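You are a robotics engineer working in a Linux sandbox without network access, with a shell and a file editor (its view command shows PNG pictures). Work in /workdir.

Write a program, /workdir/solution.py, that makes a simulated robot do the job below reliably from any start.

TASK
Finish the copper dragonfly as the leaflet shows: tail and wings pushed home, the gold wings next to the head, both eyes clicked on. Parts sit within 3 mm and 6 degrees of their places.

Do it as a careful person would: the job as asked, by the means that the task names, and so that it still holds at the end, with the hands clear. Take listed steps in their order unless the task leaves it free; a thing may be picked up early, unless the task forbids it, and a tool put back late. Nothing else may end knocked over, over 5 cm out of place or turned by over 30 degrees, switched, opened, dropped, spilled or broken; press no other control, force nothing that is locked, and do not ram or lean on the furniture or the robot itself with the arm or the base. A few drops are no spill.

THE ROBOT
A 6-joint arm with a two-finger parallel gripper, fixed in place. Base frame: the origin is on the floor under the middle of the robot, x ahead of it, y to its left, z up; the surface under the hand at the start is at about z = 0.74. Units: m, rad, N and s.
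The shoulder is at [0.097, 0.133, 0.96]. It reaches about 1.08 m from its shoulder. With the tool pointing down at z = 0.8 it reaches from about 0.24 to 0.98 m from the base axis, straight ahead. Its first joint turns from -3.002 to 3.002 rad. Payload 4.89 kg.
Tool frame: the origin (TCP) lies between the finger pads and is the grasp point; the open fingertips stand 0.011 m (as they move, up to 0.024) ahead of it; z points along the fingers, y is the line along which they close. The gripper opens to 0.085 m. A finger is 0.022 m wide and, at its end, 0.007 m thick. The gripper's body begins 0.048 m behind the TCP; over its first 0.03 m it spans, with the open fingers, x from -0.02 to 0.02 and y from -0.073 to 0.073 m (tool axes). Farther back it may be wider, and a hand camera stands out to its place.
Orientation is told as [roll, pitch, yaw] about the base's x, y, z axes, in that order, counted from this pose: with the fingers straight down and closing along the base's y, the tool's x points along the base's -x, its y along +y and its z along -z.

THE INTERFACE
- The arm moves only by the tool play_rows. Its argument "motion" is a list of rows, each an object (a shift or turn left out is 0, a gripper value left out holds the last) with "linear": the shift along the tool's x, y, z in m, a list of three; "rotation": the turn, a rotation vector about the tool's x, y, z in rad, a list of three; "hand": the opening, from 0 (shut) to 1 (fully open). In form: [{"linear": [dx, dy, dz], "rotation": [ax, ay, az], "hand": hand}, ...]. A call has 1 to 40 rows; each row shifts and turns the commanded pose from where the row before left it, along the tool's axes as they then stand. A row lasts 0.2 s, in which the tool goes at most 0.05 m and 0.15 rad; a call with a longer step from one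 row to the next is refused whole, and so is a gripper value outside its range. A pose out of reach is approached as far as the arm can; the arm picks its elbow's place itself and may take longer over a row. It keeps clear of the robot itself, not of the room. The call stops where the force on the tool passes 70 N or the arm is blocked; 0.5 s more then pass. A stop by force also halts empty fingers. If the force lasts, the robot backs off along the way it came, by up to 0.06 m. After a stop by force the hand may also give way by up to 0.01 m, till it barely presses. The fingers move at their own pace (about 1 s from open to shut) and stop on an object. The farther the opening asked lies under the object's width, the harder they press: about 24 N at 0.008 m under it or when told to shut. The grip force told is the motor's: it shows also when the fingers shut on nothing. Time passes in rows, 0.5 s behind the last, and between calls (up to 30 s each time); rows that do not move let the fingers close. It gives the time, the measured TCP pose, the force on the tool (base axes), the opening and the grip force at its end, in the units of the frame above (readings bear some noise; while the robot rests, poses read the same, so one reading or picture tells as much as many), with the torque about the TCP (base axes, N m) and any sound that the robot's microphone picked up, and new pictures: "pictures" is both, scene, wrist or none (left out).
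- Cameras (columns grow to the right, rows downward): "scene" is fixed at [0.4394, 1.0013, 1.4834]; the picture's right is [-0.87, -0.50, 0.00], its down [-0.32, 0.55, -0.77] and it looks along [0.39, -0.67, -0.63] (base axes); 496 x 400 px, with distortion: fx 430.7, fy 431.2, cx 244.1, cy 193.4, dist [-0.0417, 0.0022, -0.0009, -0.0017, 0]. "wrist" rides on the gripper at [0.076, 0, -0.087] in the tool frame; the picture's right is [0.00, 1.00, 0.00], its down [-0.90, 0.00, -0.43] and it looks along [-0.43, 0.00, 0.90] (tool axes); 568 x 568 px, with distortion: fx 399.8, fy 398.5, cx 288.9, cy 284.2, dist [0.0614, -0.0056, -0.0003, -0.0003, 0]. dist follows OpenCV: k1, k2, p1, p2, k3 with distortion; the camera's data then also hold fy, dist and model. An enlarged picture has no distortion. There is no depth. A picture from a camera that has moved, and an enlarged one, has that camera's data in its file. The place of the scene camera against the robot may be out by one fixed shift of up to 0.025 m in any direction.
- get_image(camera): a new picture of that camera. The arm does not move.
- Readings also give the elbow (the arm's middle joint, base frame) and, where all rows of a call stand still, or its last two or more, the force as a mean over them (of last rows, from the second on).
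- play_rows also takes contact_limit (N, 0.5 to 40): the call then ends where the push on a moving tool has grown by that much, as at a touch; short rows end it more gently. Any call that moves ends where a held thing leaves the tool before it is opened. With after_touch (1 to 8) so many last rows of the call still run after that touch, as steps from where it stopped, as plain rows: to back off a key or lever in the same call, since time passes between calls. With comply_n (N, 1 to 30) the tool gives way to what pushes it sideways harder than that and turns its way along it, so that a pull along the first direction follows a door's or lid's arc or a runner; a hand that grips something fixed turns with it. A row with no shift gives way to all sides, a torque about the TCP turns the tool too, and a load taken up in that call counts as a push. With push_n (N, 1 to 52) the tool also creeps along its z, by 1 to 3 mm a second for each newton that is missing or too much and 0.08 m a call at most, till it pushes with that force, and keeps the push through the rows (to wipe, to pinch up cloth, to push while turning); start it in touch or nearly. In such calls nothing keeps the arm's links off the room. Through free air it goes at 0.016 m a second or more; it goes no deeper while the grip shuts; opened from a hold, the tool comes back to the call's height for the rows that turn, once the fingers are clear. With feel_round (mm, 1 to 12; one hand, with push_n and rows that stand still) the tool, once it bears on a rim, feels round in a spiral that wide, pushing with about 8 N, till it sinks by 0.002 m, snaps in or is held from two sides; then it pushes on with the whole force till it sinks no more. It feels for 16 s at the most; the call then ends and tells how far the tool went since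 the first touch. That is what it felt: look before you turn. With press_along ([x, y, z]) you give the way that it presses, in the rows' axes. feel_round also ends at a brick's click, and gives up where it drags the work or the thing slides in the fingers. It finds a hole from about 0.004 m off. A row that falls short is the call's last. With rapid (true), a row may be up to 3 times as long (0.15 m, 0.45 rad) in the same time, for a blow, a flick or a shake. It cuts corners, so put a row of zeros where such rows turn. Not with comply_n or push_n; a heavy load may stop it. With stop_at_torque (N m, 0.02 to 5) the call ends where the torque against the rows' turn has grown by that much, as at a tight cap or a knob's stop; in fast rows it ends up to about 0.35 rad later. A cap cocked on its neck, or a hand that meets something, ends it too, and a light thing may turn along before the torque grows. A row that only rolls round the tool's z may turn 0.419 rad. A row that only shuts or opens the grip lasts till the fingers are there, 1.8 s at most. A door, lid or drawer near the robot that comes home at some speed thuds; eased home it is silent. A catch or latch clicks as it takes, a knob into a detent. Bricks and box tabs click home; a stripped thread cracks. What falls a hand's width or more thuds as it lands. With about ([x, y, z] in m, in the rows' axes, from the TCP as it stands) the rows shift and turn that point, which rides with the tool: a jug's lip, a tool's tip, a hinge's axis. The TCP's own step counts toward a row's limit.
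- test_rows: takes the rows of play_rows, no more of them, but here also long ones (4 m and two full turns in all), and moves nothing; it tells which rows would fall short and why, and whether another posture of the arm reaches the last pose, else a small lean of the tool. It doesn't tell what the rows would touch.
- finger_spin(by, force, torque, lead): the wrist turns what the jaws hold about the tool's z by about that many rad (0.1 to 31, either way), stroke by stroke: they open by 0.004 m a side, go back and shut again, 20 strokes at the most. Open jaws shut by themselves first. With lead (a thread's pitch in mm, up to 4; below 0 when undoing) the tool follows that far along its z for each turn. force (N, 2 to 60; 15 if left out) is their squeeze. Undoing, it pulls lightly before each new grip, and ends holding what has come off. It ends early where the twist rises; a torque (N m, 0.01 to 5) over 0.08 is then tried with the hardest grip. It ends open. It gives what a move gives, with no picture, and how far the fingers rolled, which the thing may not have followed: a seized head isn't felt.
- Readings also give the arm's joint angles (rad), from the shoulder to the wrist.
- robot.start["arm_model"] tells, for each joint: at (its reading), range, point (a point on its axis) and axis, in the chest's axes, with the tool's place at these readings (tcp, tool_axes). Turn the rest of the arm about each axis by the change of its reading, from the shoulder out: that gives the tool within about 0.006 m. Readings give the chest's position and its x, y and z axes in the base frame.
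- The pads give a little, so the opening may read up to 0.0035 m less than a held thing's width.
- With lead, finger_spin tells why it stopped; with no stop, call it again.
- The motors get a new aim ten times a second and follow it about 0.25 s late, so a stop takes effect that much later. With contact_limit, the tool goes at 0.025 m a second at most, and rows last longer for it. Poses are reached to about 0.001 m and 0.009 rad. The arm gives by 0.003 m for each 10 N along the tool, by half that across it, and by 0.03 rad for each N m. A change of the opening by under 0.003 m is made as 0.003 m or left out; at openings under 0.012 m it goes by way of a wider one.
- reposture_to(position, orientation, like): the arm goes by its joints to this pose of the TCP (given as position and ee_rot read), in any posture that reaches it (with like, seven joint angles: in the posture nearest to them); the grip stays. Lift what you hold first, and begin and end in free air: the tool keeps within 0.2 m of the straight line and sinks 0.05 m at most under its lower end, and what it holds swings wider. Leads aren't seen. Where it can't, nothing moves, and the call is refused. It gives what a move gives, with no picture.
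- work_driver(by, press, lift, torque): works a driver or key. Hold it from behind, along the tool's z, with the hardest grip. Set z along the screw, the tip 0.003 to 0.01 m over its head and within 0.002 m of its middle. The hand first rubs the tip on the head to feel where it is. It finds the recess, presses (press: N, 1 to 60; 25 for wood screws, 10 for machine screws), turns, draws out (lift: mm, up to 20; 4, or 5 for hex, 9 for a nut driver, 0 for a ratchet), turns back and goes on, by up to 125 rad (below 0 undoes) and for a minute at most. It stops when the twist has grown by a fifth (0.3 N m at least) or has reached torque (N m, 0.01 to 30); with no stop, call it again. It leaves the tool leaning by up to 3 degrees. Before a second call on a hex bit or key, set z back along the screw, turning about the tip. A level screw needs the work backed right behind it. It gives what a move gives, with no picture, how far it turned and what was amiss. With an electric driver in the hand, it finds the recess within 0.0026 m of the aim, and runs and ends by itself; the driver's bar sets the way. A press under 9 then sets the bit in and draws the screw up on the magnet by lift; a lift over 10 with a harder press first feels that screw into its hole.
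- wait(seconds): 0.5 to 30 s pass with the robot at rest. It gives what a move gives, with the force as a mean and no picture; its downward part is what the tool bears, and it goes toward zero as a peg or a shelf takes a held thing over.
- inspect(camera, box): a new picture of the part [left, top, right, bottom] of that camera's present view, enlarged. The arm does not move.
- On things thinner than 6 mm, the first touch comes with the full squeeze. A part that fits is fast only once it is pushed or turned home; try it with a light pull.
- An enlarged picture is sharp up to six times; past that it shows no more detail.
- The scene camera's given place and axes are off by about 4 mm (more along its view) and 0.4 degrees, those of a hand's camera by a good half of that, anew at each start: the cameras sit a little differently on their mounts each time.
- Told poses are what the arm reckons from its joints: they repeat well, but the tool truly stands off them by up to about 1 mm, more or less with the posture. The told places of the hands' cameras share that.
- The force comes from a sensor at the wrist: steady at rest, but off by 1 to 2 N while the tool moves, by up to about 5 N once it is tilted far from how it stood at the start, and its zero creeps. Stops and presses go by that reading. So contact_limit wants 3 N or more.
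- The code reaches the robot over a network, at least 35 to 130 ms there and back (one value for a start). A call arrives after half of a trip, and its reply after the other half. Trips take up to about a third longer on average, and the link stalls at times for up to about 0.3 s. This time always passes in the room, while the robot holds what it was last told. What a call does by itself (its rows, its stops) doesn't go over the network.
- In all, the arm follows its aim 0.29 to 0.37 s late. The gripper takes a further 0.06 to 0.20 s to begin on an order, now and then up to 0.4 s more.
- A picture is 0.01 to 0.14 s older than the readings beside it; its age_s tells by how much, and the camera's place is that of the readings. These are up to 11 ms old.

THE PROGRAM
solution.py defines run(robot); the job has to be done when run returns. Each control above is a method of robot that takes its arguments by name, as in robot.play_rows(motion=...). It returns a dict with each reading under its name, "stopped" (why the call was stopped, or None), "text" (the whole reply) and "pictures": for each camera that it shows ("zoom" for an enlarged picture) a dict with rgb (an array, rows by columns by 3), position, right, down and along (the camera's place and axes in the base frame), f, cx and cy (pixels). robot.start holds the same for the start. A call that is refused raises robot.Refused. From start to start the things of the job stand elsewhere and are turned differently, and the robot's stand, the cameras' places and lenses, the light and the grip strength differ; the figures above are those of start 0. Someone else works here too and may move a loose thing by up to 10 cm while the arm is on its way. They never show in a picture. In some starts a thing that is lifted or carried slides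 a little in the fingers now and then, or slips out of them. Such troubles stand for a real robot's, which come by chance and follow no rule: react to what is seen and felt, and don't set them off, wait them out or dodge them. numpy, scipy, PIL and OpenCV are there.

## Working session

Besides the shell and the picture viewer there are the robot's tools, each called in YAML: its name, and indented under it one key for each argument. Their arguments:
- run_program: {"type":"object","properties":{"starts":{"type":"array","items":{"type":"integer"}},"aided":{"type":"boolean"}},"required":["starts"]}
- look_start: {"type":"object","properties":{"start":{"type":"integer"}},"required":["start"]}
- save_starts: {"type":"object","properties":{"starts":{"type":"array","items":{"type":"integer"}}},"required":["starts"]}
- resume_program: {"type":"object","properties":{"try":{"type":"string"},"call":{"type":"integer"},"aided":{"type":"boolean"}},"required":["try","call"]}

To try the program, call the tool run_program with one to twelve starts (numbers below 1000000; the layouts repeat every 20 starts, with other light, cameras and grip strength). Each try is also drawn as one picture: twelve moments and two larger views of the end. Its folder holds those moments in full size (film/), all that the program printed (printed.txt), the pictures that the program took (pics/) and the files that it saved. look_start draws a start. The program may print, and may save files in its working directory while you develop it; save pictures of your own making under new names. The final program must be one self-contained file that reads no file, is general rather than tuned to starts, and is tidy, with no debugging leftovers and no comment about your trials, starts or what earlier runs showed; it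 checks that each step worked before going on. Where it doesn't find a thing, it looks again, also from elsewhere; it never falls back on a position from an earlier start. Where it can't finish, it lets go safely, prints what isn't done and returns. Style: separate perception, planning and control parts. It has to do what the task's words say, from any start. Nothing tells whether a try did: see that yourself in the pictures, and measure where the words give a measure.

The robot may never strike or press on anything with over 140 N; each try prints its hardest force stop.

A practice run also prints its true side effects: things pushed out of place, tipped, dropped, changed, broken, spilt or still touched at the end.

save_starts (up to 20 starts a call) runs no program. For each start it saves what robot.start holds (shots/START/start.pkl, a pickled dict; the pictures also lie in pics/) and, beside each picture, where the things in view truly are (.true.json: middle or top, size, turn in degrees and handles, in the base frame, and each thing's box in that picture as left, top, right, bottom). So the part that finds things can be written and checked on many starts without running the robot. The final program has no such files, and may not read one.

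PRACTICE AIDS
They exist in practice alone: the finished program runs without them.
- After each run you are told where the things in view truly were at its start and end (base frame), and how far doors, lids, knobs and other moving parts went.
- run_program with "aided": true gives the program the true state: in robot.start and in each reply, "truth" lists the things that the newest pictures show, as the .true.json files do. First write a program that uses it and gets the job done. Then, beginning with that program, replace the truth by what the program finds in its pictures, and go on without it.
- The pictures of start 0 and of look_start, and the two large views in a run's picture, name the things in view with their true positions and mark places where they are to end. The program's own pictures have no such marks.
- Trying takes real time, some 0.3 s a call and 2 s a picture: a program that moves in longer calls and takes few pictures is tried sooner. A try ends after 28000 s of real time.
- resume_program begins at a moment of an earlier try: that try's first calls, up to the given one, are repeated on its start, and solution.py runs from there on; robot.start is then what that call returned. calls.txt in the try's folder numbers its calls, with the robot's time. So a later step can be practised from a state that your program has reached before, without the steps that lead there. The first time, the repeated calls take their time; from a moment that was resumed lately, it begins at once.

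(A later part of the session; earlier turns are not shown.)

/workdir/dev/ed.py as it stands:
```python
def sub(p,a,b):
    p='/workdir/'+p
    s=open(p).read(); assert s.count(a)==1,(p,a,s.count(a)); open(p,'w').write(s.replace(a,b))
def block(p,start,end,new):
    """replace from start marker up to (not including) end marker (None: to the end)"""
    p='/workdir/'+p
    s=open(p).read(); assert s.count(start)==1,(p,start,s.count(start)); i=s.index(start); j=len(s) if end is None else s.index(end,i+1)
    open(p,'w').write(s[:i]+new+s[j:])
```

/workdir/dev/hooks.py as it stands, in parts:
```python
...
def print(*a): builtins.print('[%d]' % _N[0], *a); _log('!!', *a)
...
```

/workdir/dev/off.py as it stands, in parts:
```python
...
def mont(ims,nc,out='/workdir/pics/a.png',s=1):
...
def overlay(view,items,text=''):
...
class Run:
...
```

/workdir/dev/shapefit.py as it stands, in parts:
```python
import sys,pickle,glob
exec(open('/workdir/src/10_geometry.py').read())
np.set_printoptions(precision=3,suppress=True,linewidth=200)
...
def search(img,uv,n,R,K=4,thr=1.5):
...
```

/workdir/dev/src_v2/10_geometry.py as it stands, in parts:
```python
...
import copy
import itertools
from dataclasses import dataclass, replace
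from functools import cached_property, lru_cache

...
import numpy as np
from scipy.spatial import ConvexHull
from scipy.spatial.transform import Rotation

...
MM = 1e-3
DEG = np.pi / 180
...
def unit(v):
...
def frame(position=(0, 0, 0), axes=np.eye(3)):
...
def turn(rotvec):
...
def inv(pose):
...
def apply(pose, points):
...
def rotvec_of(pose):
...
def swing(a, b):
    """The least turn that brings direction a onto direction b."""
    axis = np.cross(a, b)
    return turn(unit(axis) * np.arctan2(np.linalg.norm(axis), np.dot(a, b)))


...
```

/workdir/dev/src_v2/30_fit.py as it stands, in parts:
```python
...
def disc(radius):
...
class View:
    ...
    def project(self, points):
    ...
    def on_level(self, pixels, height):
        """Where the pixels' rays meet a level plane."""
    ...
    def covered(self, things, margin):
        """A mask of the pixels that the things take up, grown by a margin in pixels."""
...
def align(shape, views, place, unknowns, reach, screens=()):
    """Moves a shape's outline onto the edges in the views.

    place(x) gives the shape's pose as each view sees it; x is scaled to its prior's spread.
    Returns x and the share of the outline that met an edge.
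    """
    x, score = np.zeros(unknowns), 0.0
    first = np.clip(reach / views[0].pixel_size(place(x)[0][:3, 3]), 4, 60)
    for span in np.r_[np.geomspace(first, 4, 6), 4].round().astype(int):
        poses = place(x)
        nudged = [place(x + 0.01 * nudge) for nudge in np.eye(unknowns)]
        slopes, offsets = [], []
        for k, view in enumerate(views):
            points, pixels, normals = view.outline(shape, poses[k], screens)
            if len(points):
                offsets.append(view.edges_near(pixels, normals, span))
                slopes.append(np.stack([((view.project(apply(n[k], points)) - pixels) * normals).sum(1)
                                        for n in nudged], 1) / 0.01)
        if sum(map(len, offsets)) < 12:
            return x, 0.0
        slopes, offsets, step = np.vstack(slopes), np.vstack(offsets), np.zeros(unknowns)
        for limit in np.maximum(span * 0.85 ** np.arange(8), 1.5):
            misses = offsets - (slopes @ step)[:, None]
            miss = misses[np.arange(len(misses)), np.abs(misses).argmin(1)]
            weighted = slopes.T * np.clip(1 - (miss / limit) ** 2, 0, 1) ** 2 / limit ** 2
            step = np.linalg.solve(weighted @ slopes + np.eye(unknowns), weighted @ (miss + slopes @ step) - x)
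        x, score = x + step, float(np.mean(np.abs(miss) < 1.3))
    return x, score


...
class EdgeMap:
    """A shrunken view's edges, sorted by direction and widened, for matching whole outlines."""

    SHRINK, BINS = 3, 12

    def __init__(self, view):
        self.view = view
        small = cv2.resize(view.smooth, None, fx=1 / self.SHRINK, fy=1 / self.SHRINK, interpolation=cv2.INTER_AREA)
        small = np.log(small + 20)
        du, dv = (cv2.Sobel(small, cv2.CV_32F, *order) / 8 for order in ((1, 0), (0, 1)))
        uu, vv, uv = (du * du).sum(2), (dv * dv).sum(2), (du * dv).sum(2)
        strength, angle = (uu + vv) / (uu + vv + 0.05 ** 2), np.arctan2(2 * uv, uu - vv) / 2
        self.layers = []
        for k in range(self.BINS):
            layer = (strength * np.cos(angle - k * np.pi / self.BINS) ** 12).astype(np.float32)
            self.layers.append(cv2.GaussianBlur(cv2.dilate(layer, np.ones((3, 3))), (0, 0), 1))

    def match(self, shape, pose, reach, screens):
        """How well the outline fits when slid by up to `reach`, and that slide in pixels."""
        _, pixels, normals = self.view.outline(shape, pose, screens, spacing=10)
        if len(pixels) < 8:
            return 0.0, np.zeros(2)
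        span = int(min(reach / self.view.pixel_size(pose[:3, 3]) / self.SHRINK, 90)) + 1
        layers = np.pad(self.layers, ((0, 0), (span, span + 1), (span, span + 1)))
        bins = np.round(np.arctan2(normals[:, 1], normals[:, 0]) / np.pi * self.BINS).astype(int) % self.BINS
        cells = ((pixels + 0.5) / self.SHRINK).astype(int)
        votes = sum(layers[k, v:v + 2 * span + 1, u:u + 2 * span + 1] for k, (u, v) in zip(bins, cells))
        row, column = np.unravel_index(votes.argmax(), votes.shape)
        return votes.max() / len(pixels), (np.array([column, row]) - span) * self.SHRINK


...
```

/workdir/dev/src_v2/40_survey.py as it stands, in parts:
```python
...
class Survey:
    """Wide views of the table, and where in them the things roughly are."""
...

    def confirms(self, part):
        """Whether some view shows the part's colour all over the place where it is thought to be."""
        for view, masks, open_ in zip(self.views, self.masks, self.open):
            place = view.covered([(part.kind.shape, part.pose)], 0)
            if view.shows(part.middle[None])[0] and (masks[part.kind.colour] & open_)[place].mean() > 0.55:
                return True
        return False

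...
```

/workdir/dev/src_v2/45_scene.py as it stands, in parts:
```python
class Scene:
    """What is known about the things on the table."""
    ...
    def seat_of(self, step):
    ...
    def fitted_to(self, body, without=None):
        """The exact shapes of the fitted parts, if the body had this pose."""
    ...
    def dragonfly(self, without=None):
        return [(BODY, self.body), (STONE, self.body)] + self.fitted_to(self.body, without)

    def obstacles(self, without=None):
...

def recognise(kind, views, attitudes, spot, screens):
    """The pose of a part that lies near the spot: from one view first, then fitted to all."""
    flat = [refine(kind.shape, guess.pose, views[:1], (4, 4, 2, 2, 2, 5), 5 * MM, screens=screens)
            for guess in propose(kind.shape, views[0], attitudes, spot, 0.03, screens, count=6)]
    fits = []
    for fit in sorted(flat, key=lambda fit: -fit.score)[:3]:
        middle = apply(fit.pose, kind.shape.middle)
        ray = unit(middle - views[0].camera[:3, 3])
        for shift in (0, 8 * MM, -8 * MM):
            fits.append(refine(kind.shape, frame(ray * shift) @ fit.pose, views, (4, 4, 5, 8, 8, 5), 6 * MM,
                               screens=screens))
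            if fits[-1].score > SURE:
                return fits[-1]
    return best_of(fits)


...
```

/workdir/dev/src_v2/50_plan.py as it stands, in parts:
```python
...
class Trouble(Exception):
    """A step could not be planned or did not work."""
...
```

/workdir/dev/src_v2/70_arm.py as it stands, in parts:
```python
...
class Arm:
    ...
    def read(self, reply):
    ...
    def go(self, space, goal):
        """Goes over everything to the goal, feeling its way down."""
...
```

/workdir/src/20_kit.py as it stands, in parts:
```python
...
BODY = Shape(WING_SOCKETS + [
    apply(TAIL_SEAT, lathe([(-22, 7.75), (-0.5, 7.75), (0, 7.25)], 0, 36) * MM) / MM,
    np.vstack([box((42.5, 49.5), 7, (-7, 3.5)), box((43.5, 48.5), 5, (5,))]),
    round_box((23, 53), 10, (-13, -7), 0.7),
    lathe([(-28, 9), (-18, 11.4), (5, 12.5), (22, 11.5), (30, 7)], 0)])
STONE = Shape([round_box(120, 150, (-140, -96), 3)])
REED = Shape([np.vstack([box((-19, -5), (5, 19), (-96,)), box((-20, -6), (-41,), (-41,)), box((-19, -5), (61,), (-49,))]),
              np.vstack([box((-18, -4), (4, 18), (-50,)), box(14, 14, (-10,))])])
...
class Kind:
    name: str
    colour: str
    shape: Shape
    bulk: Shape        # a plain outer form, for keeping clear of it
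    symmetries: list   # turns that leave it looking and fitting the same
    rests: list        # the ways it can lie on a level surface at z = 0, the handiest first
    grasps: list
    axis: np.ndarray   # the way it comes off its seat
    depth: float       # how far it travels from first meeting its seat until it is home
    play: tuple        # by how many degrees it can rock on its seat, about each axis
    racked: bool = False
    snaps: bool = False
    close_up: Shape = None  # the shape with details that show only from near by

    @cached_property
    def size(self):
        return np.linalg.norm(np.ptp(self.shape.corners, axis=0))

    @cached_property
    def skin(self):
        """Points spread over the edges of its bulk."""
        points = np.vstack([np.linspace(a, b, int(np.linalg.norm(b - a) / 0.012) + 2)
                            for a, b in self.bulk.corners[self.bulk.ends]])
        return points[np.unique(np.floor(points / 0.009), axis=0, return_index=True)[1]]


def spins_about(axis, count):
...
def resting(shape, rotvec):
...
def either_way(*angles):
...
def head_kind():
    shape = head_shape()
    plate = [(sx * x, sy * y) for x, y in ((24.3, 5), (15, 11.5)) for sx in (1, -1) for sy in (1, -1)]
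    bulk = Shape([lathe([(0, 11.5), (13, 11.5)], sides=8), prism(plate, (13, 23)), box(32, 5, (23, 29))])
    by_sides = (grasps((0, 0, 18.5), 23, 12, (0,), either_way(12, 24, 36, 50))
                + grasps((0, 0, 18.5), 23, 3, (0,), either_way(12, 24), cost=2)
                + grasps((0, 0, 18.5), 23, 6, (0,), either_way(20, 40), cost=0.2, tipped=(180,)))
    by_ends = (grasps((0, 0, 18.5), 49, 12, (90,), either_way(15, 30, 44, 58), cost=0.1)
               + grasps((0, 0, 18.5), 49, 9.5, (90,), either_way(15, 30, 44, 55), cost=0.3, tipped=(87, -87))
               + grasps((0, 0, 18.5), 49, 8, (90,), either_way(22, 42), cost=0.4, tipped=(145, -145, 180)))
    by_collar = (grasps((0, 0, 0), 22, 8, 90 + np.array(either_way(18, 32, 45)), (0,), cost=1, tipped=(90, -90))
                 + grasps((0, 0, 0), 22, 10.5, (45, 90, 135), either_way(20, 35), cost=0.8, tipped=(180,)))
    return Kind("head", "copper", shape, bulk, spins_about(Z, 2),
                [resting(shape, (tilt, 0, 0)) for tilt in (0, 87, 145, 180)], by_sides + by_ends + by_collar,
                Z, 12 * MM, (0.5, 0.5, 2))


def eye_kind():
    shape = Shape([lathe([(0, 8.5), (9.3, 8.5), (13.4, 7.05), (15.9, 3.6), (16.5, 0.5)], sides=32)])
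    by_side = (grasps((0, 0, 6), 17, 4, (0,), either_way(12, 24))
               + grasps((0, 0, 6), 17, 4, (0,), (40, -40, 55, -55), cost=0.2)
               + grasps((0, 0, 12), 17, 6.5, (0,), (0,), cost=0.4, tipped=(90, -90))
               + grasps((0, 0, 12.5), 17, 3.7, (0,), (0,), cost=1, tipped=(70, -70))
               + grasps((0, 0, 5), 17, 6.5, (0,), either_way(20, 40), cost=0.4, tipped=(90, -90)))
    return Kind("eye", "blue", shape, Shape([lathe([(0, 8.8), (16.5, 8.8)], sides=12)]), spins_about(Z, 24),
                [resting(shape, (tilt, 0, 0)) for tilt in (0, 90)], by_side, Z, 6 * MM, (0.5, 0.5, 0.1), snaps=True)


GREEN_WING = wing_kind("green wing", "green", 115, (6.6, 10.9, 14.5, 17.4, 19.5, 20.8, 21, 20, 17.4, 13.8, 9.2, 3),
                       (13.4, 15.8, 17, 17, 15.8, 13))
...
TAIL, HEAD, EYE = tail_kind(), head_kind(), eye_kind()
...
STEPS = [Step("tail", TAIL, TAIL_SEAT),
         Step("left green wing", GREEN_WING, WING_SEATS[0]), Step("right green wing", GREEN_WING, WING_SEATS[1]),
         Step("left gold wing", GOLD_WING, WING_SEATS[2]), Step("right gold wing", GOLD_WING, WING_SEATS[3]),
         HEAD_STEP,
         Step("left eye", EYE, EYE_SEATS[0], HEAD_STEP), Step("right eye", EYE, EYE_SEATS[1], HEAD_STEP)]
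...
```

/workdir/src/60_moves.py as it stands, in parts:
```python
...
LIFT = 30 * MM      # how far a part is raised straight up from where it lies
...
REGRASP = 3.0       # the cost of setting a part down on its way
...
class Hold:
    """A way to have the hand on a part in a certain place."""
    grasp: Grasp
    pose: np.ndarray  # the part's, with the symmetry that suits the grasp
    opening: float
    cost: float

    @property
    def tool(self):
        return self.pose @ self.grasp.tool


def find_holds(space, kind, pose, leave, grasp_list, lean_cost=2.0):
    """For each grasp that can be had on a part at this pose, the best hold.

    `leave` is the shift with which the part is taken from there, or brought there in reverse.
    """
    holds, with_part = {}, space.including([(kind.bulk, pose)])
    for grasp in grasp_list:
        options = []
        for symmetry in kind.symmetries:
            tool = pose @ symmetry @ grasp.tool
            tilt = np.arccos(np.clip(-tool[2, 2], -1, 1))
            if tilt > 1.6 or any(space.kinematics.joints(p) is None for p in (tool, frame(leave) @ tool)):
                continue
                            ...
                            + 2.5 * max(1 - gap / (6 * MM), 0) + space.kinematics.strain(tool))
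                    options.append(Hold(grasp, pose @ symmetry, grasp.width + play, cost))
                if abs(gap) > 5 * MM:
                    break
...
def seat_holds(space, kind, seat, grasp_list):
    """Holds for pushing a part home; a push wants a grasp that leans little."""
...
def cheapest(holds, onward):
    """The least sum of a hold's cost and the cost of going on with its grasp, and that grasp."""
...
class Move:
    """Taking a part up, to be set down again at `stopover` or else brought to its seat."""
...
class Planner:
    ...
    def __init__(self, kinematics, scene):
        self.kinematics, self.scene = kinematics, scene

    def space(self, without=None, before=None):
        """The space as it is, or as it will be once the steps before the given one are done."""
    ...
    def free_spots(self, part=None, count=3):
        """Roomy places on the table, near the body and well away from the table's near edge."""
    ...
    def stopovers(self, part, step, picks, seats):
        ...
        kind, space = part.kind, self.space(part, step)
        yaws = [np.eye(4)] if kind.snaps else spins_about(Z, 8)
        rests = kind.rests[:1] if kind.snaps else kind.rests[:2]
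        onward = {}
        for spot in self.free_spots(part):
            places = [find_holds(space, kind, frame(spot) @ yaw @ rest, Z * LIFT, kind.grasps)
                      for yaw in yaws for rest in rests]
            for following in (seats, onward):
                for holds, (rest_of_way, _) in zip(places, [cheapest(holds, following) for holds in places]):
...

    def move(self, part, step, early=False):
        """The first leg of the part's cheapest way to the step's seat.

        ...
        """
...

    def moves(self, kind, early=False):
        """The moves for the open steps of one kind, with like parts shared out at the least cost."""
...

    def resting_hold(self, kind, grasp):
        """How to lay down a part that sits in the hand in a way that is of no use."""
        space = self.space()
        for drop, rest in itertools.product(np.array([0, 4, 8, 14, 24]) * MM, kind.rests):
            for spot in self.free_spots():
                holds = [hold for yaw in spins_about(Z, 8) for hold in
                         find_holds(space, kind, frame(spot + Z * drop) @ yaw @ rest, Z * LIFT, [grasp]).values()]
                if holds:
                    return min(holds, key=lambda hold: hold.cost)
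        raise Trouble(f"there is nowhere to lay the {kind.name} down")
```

```bash
cd /workdir && cat > /tmp/e.py <<'E'
exec(open('dev/ed.py').read())
K='src/20_kit.py'
sub(K,'''    close_up: Shape = None  # the shape with details that show only from near by
''','''    close_up: Shape = None  # the shape with details that show only from near by
    berths: tuple = ()      # other ways to set it down: on its side, or so little tilted that it rights itself
''')
sub(K,'either_way(12, 24, 36, 50))','either_way(12, 24, 36, 50, 64))')
sub(K,'either_way(15, 30, 44, 58), cost=0.1)','either_way(15, 30, 44, 60), cost=0.1)')
sub(K,'''                Z, 12 * MM, (0.5, 0.5, 2))''','''                Z, 12 * MM, (0.5, 0.5, 2), berths=(resting(shape, (16, 0, 0)), resting(shape, (87, 0, 0))))''')
sub(K,'(40, -40, 55, -55), cost=0.2','(40, -40, 54, -54, 66, -66), cost=0.2')
sub(K,''' by_side, Z, 6 * MM, (0.5, 0.5, 0.1), snaps=True)''',''' by_side, Z, 6 * MM, (0.5, 0.5, 0.1),
                snaps=True, berths=(resting(shape, (30, 0, 0)),))''')
M='src/60_moves.py'
sub(M,'''        self.kinematics, self.scene = kinematics, scene
''','''        self.kinematics, self.scene = kinematics, scene
        self.failures = Counter()  # how often each grasp has gone amiss
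''')
sub('src/10_geometry.py','import itertools\n','import itertools\nfrom collections import Counter\n')
sub(M,'''        yaws = [np.eye(4)] if kind.snaps else spins_about(Z, 8)
        rests = kind.rests[:1] if kind.snaps else kind.rests[:2]
        onward = {}
        for spot in self.free_spots(part):
            places = [find_holds(space, kind, frame(spot) @ yaw @ rest, Z * LIFT, kind.grasps)
                      for yaw in yaws for rest in rests]
''','''        attitudes = [yaw @ kind.rests[0] for yaw in spins_about(Z, 1 if kind.snaps else 8)]
        if part.pose[2, :3] @ kind.rests[0][2, :3] < 0.95:
            attitudes += [yaw @ berth for yaw in spins_about(Z, 8) for berth in kind.berths]
        onward = {}
        for spot in self.free_spots(part):
            places = [find_holds(space, kind, frame(spot) @ attitude, Z * LIFT, kind.grasps) for attitude in attitudes]
''')
block(M,'    def move(self','    def moves(self','''    def picks(self, space, part):
        """The holds for taking a part up; those that have failed before cost more."""
        holds = find_holds(space, part.kind, part.pose, Z * LIFT, part.kind.grasps)
        holds = holds or find_holds(space, part.kind, part.pose, Z * LIFT / 4, part.kind.grasps)
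        return {grasp: replace(hold, cost=hold.cost + self.failures[grasp]) for grasp, hold in holds.items()}

    def move(self, part, step, early=False):
        """The first leg of the part's cheapest way to the step's seat.

        With `early`, a leg to a stopover is made now, and all else when it is the step's turn.
        """
        kind, later = part.kind, self.space(part, step)
        seats, picks = seat_holds(later, kind, self.scene.seat_of(step), kind.grasps), self.picks(later, part)
        cost, grasp = cheapest(picks, seats)
        best = Move(part, picks.get(grasp), None, cost)
        if not seats or cost <= REGRASP + min(hold.cost for hold in seats.values()):
            return best
        if early:
            picks = self.picks(self.space(part), part)
        stopovers = self.stopovers(part, step, picks, seats) if picks else {}
        cost, grasp = cheapest(picks, stopovers)
        if cost < best.cost:
            return Move(part, picks[grasp], stopovers[grasp], cost)
        if picks and not best.pick:
            pick = min(picks.values(), key=lambda hold: hold.cost)
            return Move(part, pick, self.resting_hold(kind, pick.grasp), 10 * REGRASP)
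        return best

''')
block(M,'    def resting_hold(self',None,'''    def resting_hold(self, kind, grasp):
        """How to lay down a part, however it sits in the hand; at worst it topples as it is let go."""
        space, spots = self.space(), self.free_spots()
        hanging = resting(kind.shape, rotvec_of(turn(Y * np.pi) @ inv(grasp.tool)) / DEG)
        for drop, rest, spot in itertools.product(np.array([0, 5, 12, 24]) * MM, kind.rests + [hanging], spots):
            holds = [hold for yaw in spins_about(Z, 8) for hold in
                     find_holds(space, kind, frame(spot + Z * drop) @ yaw @ rest, Z * LIFT, [grasp]).values()
                     if hold.tool[2, 2] < -0.7]
            if holds:
                return min(holds, key=lambda hold: hold.cost)
        raise Trouble(f"there is nowhere to lay the {kind.name} down")
''')
sub(M,'''    opening: float
    cost: float

    @property''','''    opening: float
    leave: np.ndarray  # the shift with which the part is taken from there, or brought there in reverse
    cost: float

    @property''')
sub(M,'''    """For each grasp that can be had on a part at this pose, the best hold.

    `leave` is the shift with which the part is taken from there, or brought there in reverse.
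    """''','''    """For each grasp that can be had on a part at this pose, the best hold."""''')
sub(M,'grasp.width + play, cost))','grasp.width + play, leave, cost))')

S='src/40_survey.py'
sub(S,'''    def confirms(self, part):''','''    def cloud(self, kind, spot, known):
        """The biggest lump of points near the spot that the views show in the part's colour only."""
        steps = np.arange(-0.04 - kind.size * 0.7, 0.04 + kind.size * 0.7, 2 * MM)
        points = np.stack(np.meshgrid(spot[0] + steps, spot[1] + steps, self.table + np.arange(0, 0.2, 2 * MM)), -1)
        hits = misses = 0
        for view, masks, open_ in zip(self.views, self.masks, self.open):
            pixels = view.project(points.reshape(-1, points.shape[2], 3)).astype(np.float32)
            free = open_ & ~view.covered(known, 3)
            colour = cv2.morphologyEx(masks[kind.colour].astype(np.uint8), cv2.MORPH_CLOSE, disc(5))
            verdict = cv2.remap(free * (colour + 1), pixels, None, cv2.INTER_NEAREST).reshape(points.shape[:3])
            hits, misses = hits + (verdict == 2), misses + (verdict == 1)
        lumps, count = ndimage.label((hits > 1) & (misses == 0), np.ones((3, 3, 3)))
        weights = np.bincount(lumps.ravel(), 4.0 ** hits.ravel())
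        return points[lumps == (weights[1:].argmax() + 1 if count else -1)]

    def confirms(self, part):''')
sub('src/10_geometry.py','from scipy.spatial import ConvexHull\n','from scipy import ndimage\nfrom scipy.spatial import ConvexHull\n')
C='src/45_scene.py'
sub(C,'''        return [(BODY, self.body), (STONE, self.body)] + self.fitted_to(self.body, without)
''','''        return [(shape, self.body) for shape in (BODY, REED, STONE)] + self.fitted_to(self.body, without)

    def coloured(self):
        """The known things that might be taken for a missing part."""
        return ([(BODY, self.body), (REED, self.body)] + self.fitted_to(self.body) + self.leaflets
                + [(part.kind.bulk, part.pose) for part in self.loose])
''')
sub(C,'''def recognise(kind,''','''def tumbled(kind, cloud):
    """The attitudes of a part that fills a cloud of points, whatever it leans on."""
    centre = cloud.mean(0)
    if kind.racked:
        axes = np.linalg.eigh(np.cov(cloud.T))[1].T
        centre = centre + axes[2] * np.mean(np.percentile((cloud - centre) @ axes[2], (1, 99)))
        directions = itertools.product(either_way(0.06, 0.12), either_way(0.08, 0.16, 0.28), (1, -1))
        directions = unit(list(directions)) @ axes
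    else:
        heights, azimuths = np.linspace(-1, 1, 130), np.arange(130) * np.pi * (3 - np.sqrt(5))
        directions = np.c_[np.sqrt(1 - heights[:, None] ** 2) * np.c_[np.cos(azimuths), np.sin(azimuths)], heights]
    middle = kind.shape.middle + kind.axis * kind.racked * kind.depth / 2
    return [frame(centre) @ swing(kind.axis, direction) @ turn(kind.axis * spin * DEG) @ frame(-middle)
            for direction in directions for spin in range(0, 360 // len(kind.symmetries), 20)]


def recognise(kind,''')
sub('src/10_geometry.py','''    axis = np.cross(a, b)
    return turn(''','''    axis = np.cross(a, b + 1e-9)
    return turn(''')
F='src/30_fit.py'
sub(F,'''            self.layers.append(cv2.GaussianBlur(cv2.dilate(layer, np.ones((3, 3))), (0, 0), 1))
''','''            self.layers.append(np.pad(cv2.GaussianBlur(cv2.dilate(layer, np.ones((3, 3))), (0, 0), 1), self.PAD))
''')
sub(F,'SHRINK, BINS = 3, 12','SHRINK, BINS, PAD = 3, 12, 92')
sub(F,'''self.SHRINK, 90)) + 1
        layers = np.pad(self.layers, ((0, 0), (span, span + 1), (span, span + 1)))
''','''self.SHRINK, self.PAD - 2)) + 1
''')
sub(F,'''.astype(int)
        votes = sum(layers[k, v:v''','''.astype(int) + self.PAD - span
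        votes = sum(self.layers[k][v:v''')
E
python /tmp/e.py
cat > /tmp/v.py <<'E'
exec(open('/workdir/dev/off.py').read())
ims=[]
def scene_at(r,n):
    sc=Scene(); sc.body=[f for f in r.F if f[0] in('tb','fb') and f[2][0]<n][-1][4]
    for st in STEPS:
        fs=[f for f in r.F if f[0]=='tf'+st.name and f[2][0]<n]
        if fs and fs[-1][5]>.55: sc.fitted[st]=st.seat
    return sc
import re
cases=[('020_start15',GREEN_WING,(335,337,363)),('020_start15',GREEN_WING,(361,363,335)),('020_start15',GREEN_WING,(363,333,331))]
for name,k in (('020_start12',HEAD),('020_start16',TAIL),('019_start7',GREEN_WING),('020_start3',GREEN_WING),('020_start11',TAIL),('019_start0',EYE)):
    L=open(f'runs/{name}/log.txt').read(); n=int(re.search(k.name+r' slipped.*?\[(\d+)\] find_part',L,re.S)[1]); ks=[q for q in sorted(Run(name).V) if q<=n]; cases.append((name,k,ks[-2:]))
for name,k,ns in cases:
    r=Run(name); ks=sorted(r.V); tc=Survey([r.view(q) for q in ks[:6]],0.74).table_colour
    sc=scene_at(r,ns[0]); vs=[r.view(n) for n in ns]; spot=vs[0].on_level(vs[0].size/2,.77)
    t0=time.time(); c=Survey(vs,.74,tc).cloud(k,spot,sc.coloured()); t1=time.time()
    f=recognise(k,vs,tumbled(k,c),c.mean(0),sc.dragonfly())
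    print(name,len(c),c.mean(0)/MM,'%.2f'%f.score,apply(f.pose,k.shape.middle)/MM,f.pose[2,:3],'%.1f %.1f'%(t1-t0,time.time()-t1))
    ims.append(cv2.resize(overlay(vs[1],[(k.shape,f.pose)]),(380,380),interpolation=cv2.INTER_AREA))
mont(ims,5)
E
python /tmp/v.py
```

```text
020_start15 8449 [1016.81  110.32  765.8 ] 0.83 [1006.13  110.63  776.89] [-0.54  0.    0.84] 1.0 1.7
020_start15 7449 [1020.43  115.27  767.05] 0.86 [1006.36  110.69  776.88] [-0.54 -0.    0.84] 1.0 1.6
020_start15 11294 [1016.37  113.46  772.03] 0.89 [1006.1   110.41  777.33] [-0.54 -0.    0.84] 0.9 1.7
020_start12 5533 [922.31 204.86 765.06] 0.91 [924.91 208.23 756.44] [-0.  0. -1.] 0.3 4.2
020_start16 5889 [742.12  29.87 763.38] 0.77 [742.54  36.21 760.81] [0.25 0.15 0.96] 0.7 0.8
019_start7 29469 [776.24 354.97 780.48] 0.48 [774.3  329.75 798.19] [-0.82  0.54  0.21] 0.9 1.9
020_start3 22827 [793.18 -87.71 776.23] 0.58 [791.75 -67.64 766.83] [0.15 0.35 0.93] 0.7 2.4
020_start11 5355 [818.37 -44.27 771.96] 0.87 [817.72 -44.3  773.74] [-0.   -0.05  1.  ] 0.7 0.7
019_start0 613 [815.24  -0.1  766.37] 0.96 [815.35  -1.09 767.36] [0.01 0.02 1.  ] 0.2 0.5
```

View /workdir/pics/a.png

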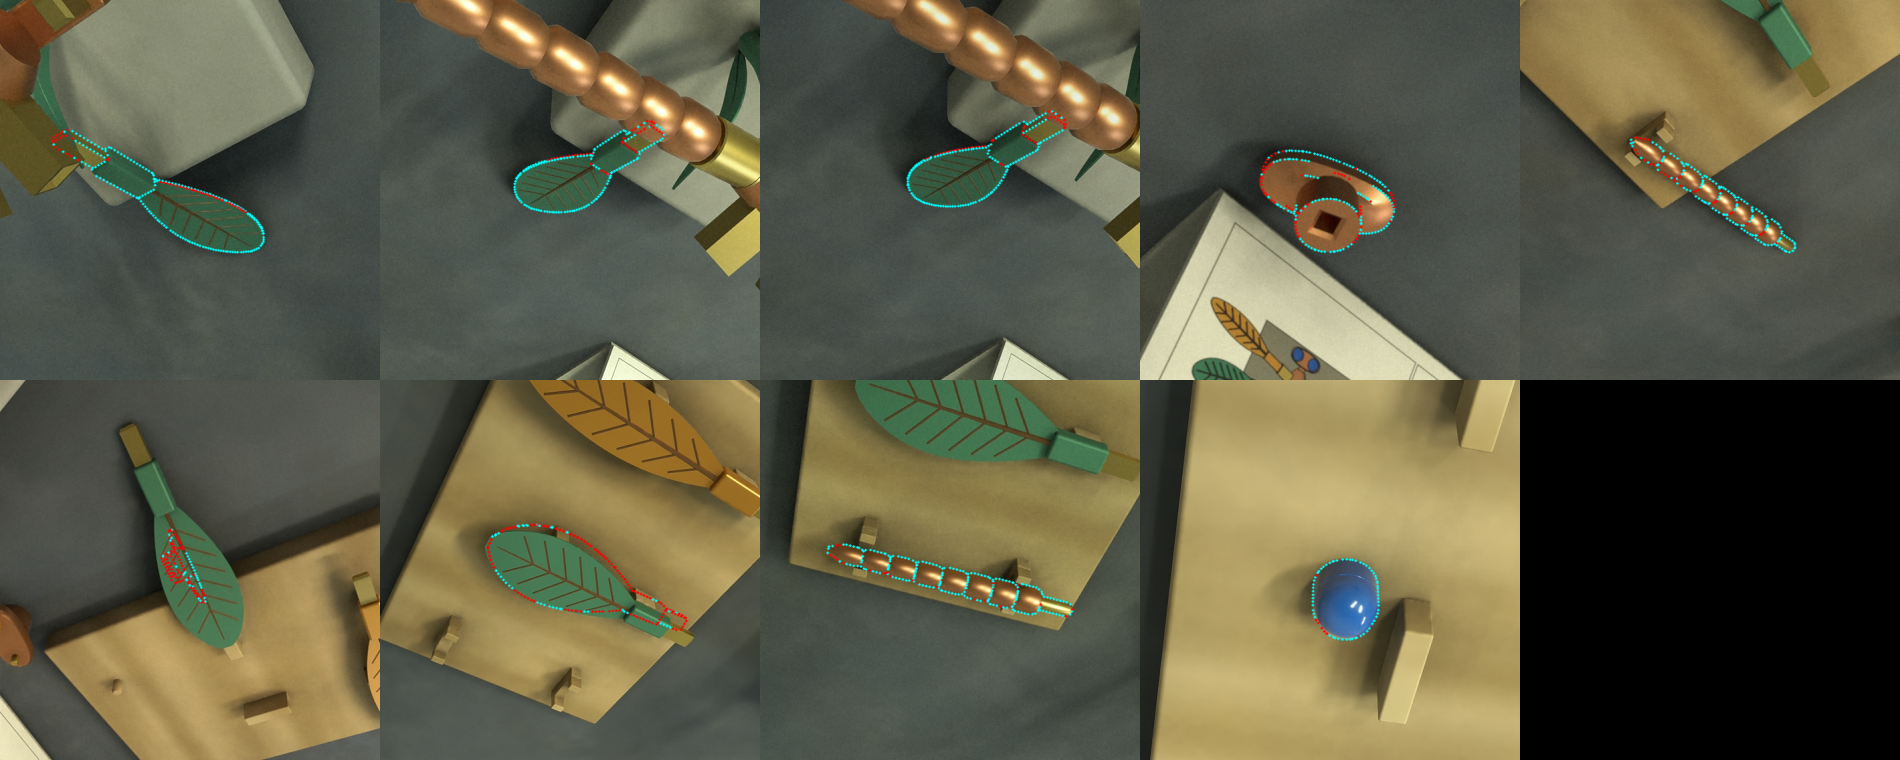

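```bash
cd /workdir && cat > /tmp/e.py <<'E'
exec(open('dev/ed.py').read())
C='src/45_scene.py'
block(C,'def tumbled(','def recognise(','''def tumbled(kind, cloud, count=900):
    """The attitudes in which a part stays best within a cloud of points, whatever it leans on."""
    heights = np.linspace(-1, 1, int(100 + 8e4 * kind.size ** 2))
    azimuths = np.arange(len(heights)) * np.pi * (3 - np.sqrt(5))
    directions = np.c_[np.sqrt(1 - heights[:, None] ** 2) * np.c_[np.cos(azimuths), np.sin(azimuths)], heights]
    points = kind.shape.corners[kind.shape.corners @ kind.axis > -MM]  # tabs and pins are of plain brass
    middle = (points.min(0) + points.max(0)) / 2
    points = points[np.unique(np.floor(points * 9 / kind.size), axis=0, return_index=True)[1]]
    aims = np.array([frame(cloud.mean(0)) @ swing(kind.axis, direction) for direction in directions])
    rolls = np.array([turn(kind.axis * spin * DEG) @ frame(kind.axis * slide - middle)
                      for spin in range(0, 360 // len(kind.symmetries), 20)
                      for slide in ((-0.02, -0.005, 0.01) if kind.racked else (0,))])
    poses = (aims[:, None] @ rolls).reshape(-1, 4, 4)
    outside = cKDTree(cloud).query(points @ poses[:, :3, :3].swapaxes(1, 2) + poses[:, None, :3, 3],
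                                   distance_upper_bound=0.015)[0]
    return poses[np.argsort(np.minimum(outside, 0.015).mean(1))[:count]]


''')
sub('src/10_geometry.py','import ConvexHull\n','import ConvexHull, cKDTree\n')
E
python /tmp/e.py; python /tmp/v.py
```

```text
020_start15 8449 [1016.81  110.32  765.8 ] 0.83 [1006.13  110.63  776.89] [-0.54  0.    0.84] 1.0 5.7
020_start15 7449 [1020.43  115.27  767.05] 0.86 [1006.36  110.69  776.88] [-0.54 -0.    0.84] 1.0 5.2
020_start15 11294 [1016.37  113.46  772.03] 0.88 [1006.11  110.41  777.33] [-0.54 -0.    0.84] 0.8 5.6
020_start12 5533 [922.31 204.86 765.06] 0.92 [924.92 208.21 756.45] [ 0. -0. -1.] 0.3 3.6
020_start16 5889 [742.12  29.87 763.38] 0.75 [742.55  36.22 760.77] [0.24 0.15 0.96] 0.7 4.2
019_start7 29469 [776.24 354.97 780.48] 0.52 [774.93 335.39 788.96] [-0.66  0.71  0.24] 0.7 7.0
020_start3 22827 [793.18 -87.71 776.23] 0.94 [790.12 -67.85 775.89] [-0.   -0.01  1.  ] 0.6 6.2
020_start11 5355 [818.37 -44.27 771.96] 0.87 [817.72 -44.29 773.8 ] [-0.    0.1   0.99] 0.7 4.2
019_start0 613 [815.24  -0.1  766.37] 0.96 [815.35  -1.09 767.36] [0.01 0.02 1.  ] 0.2 0.5
```

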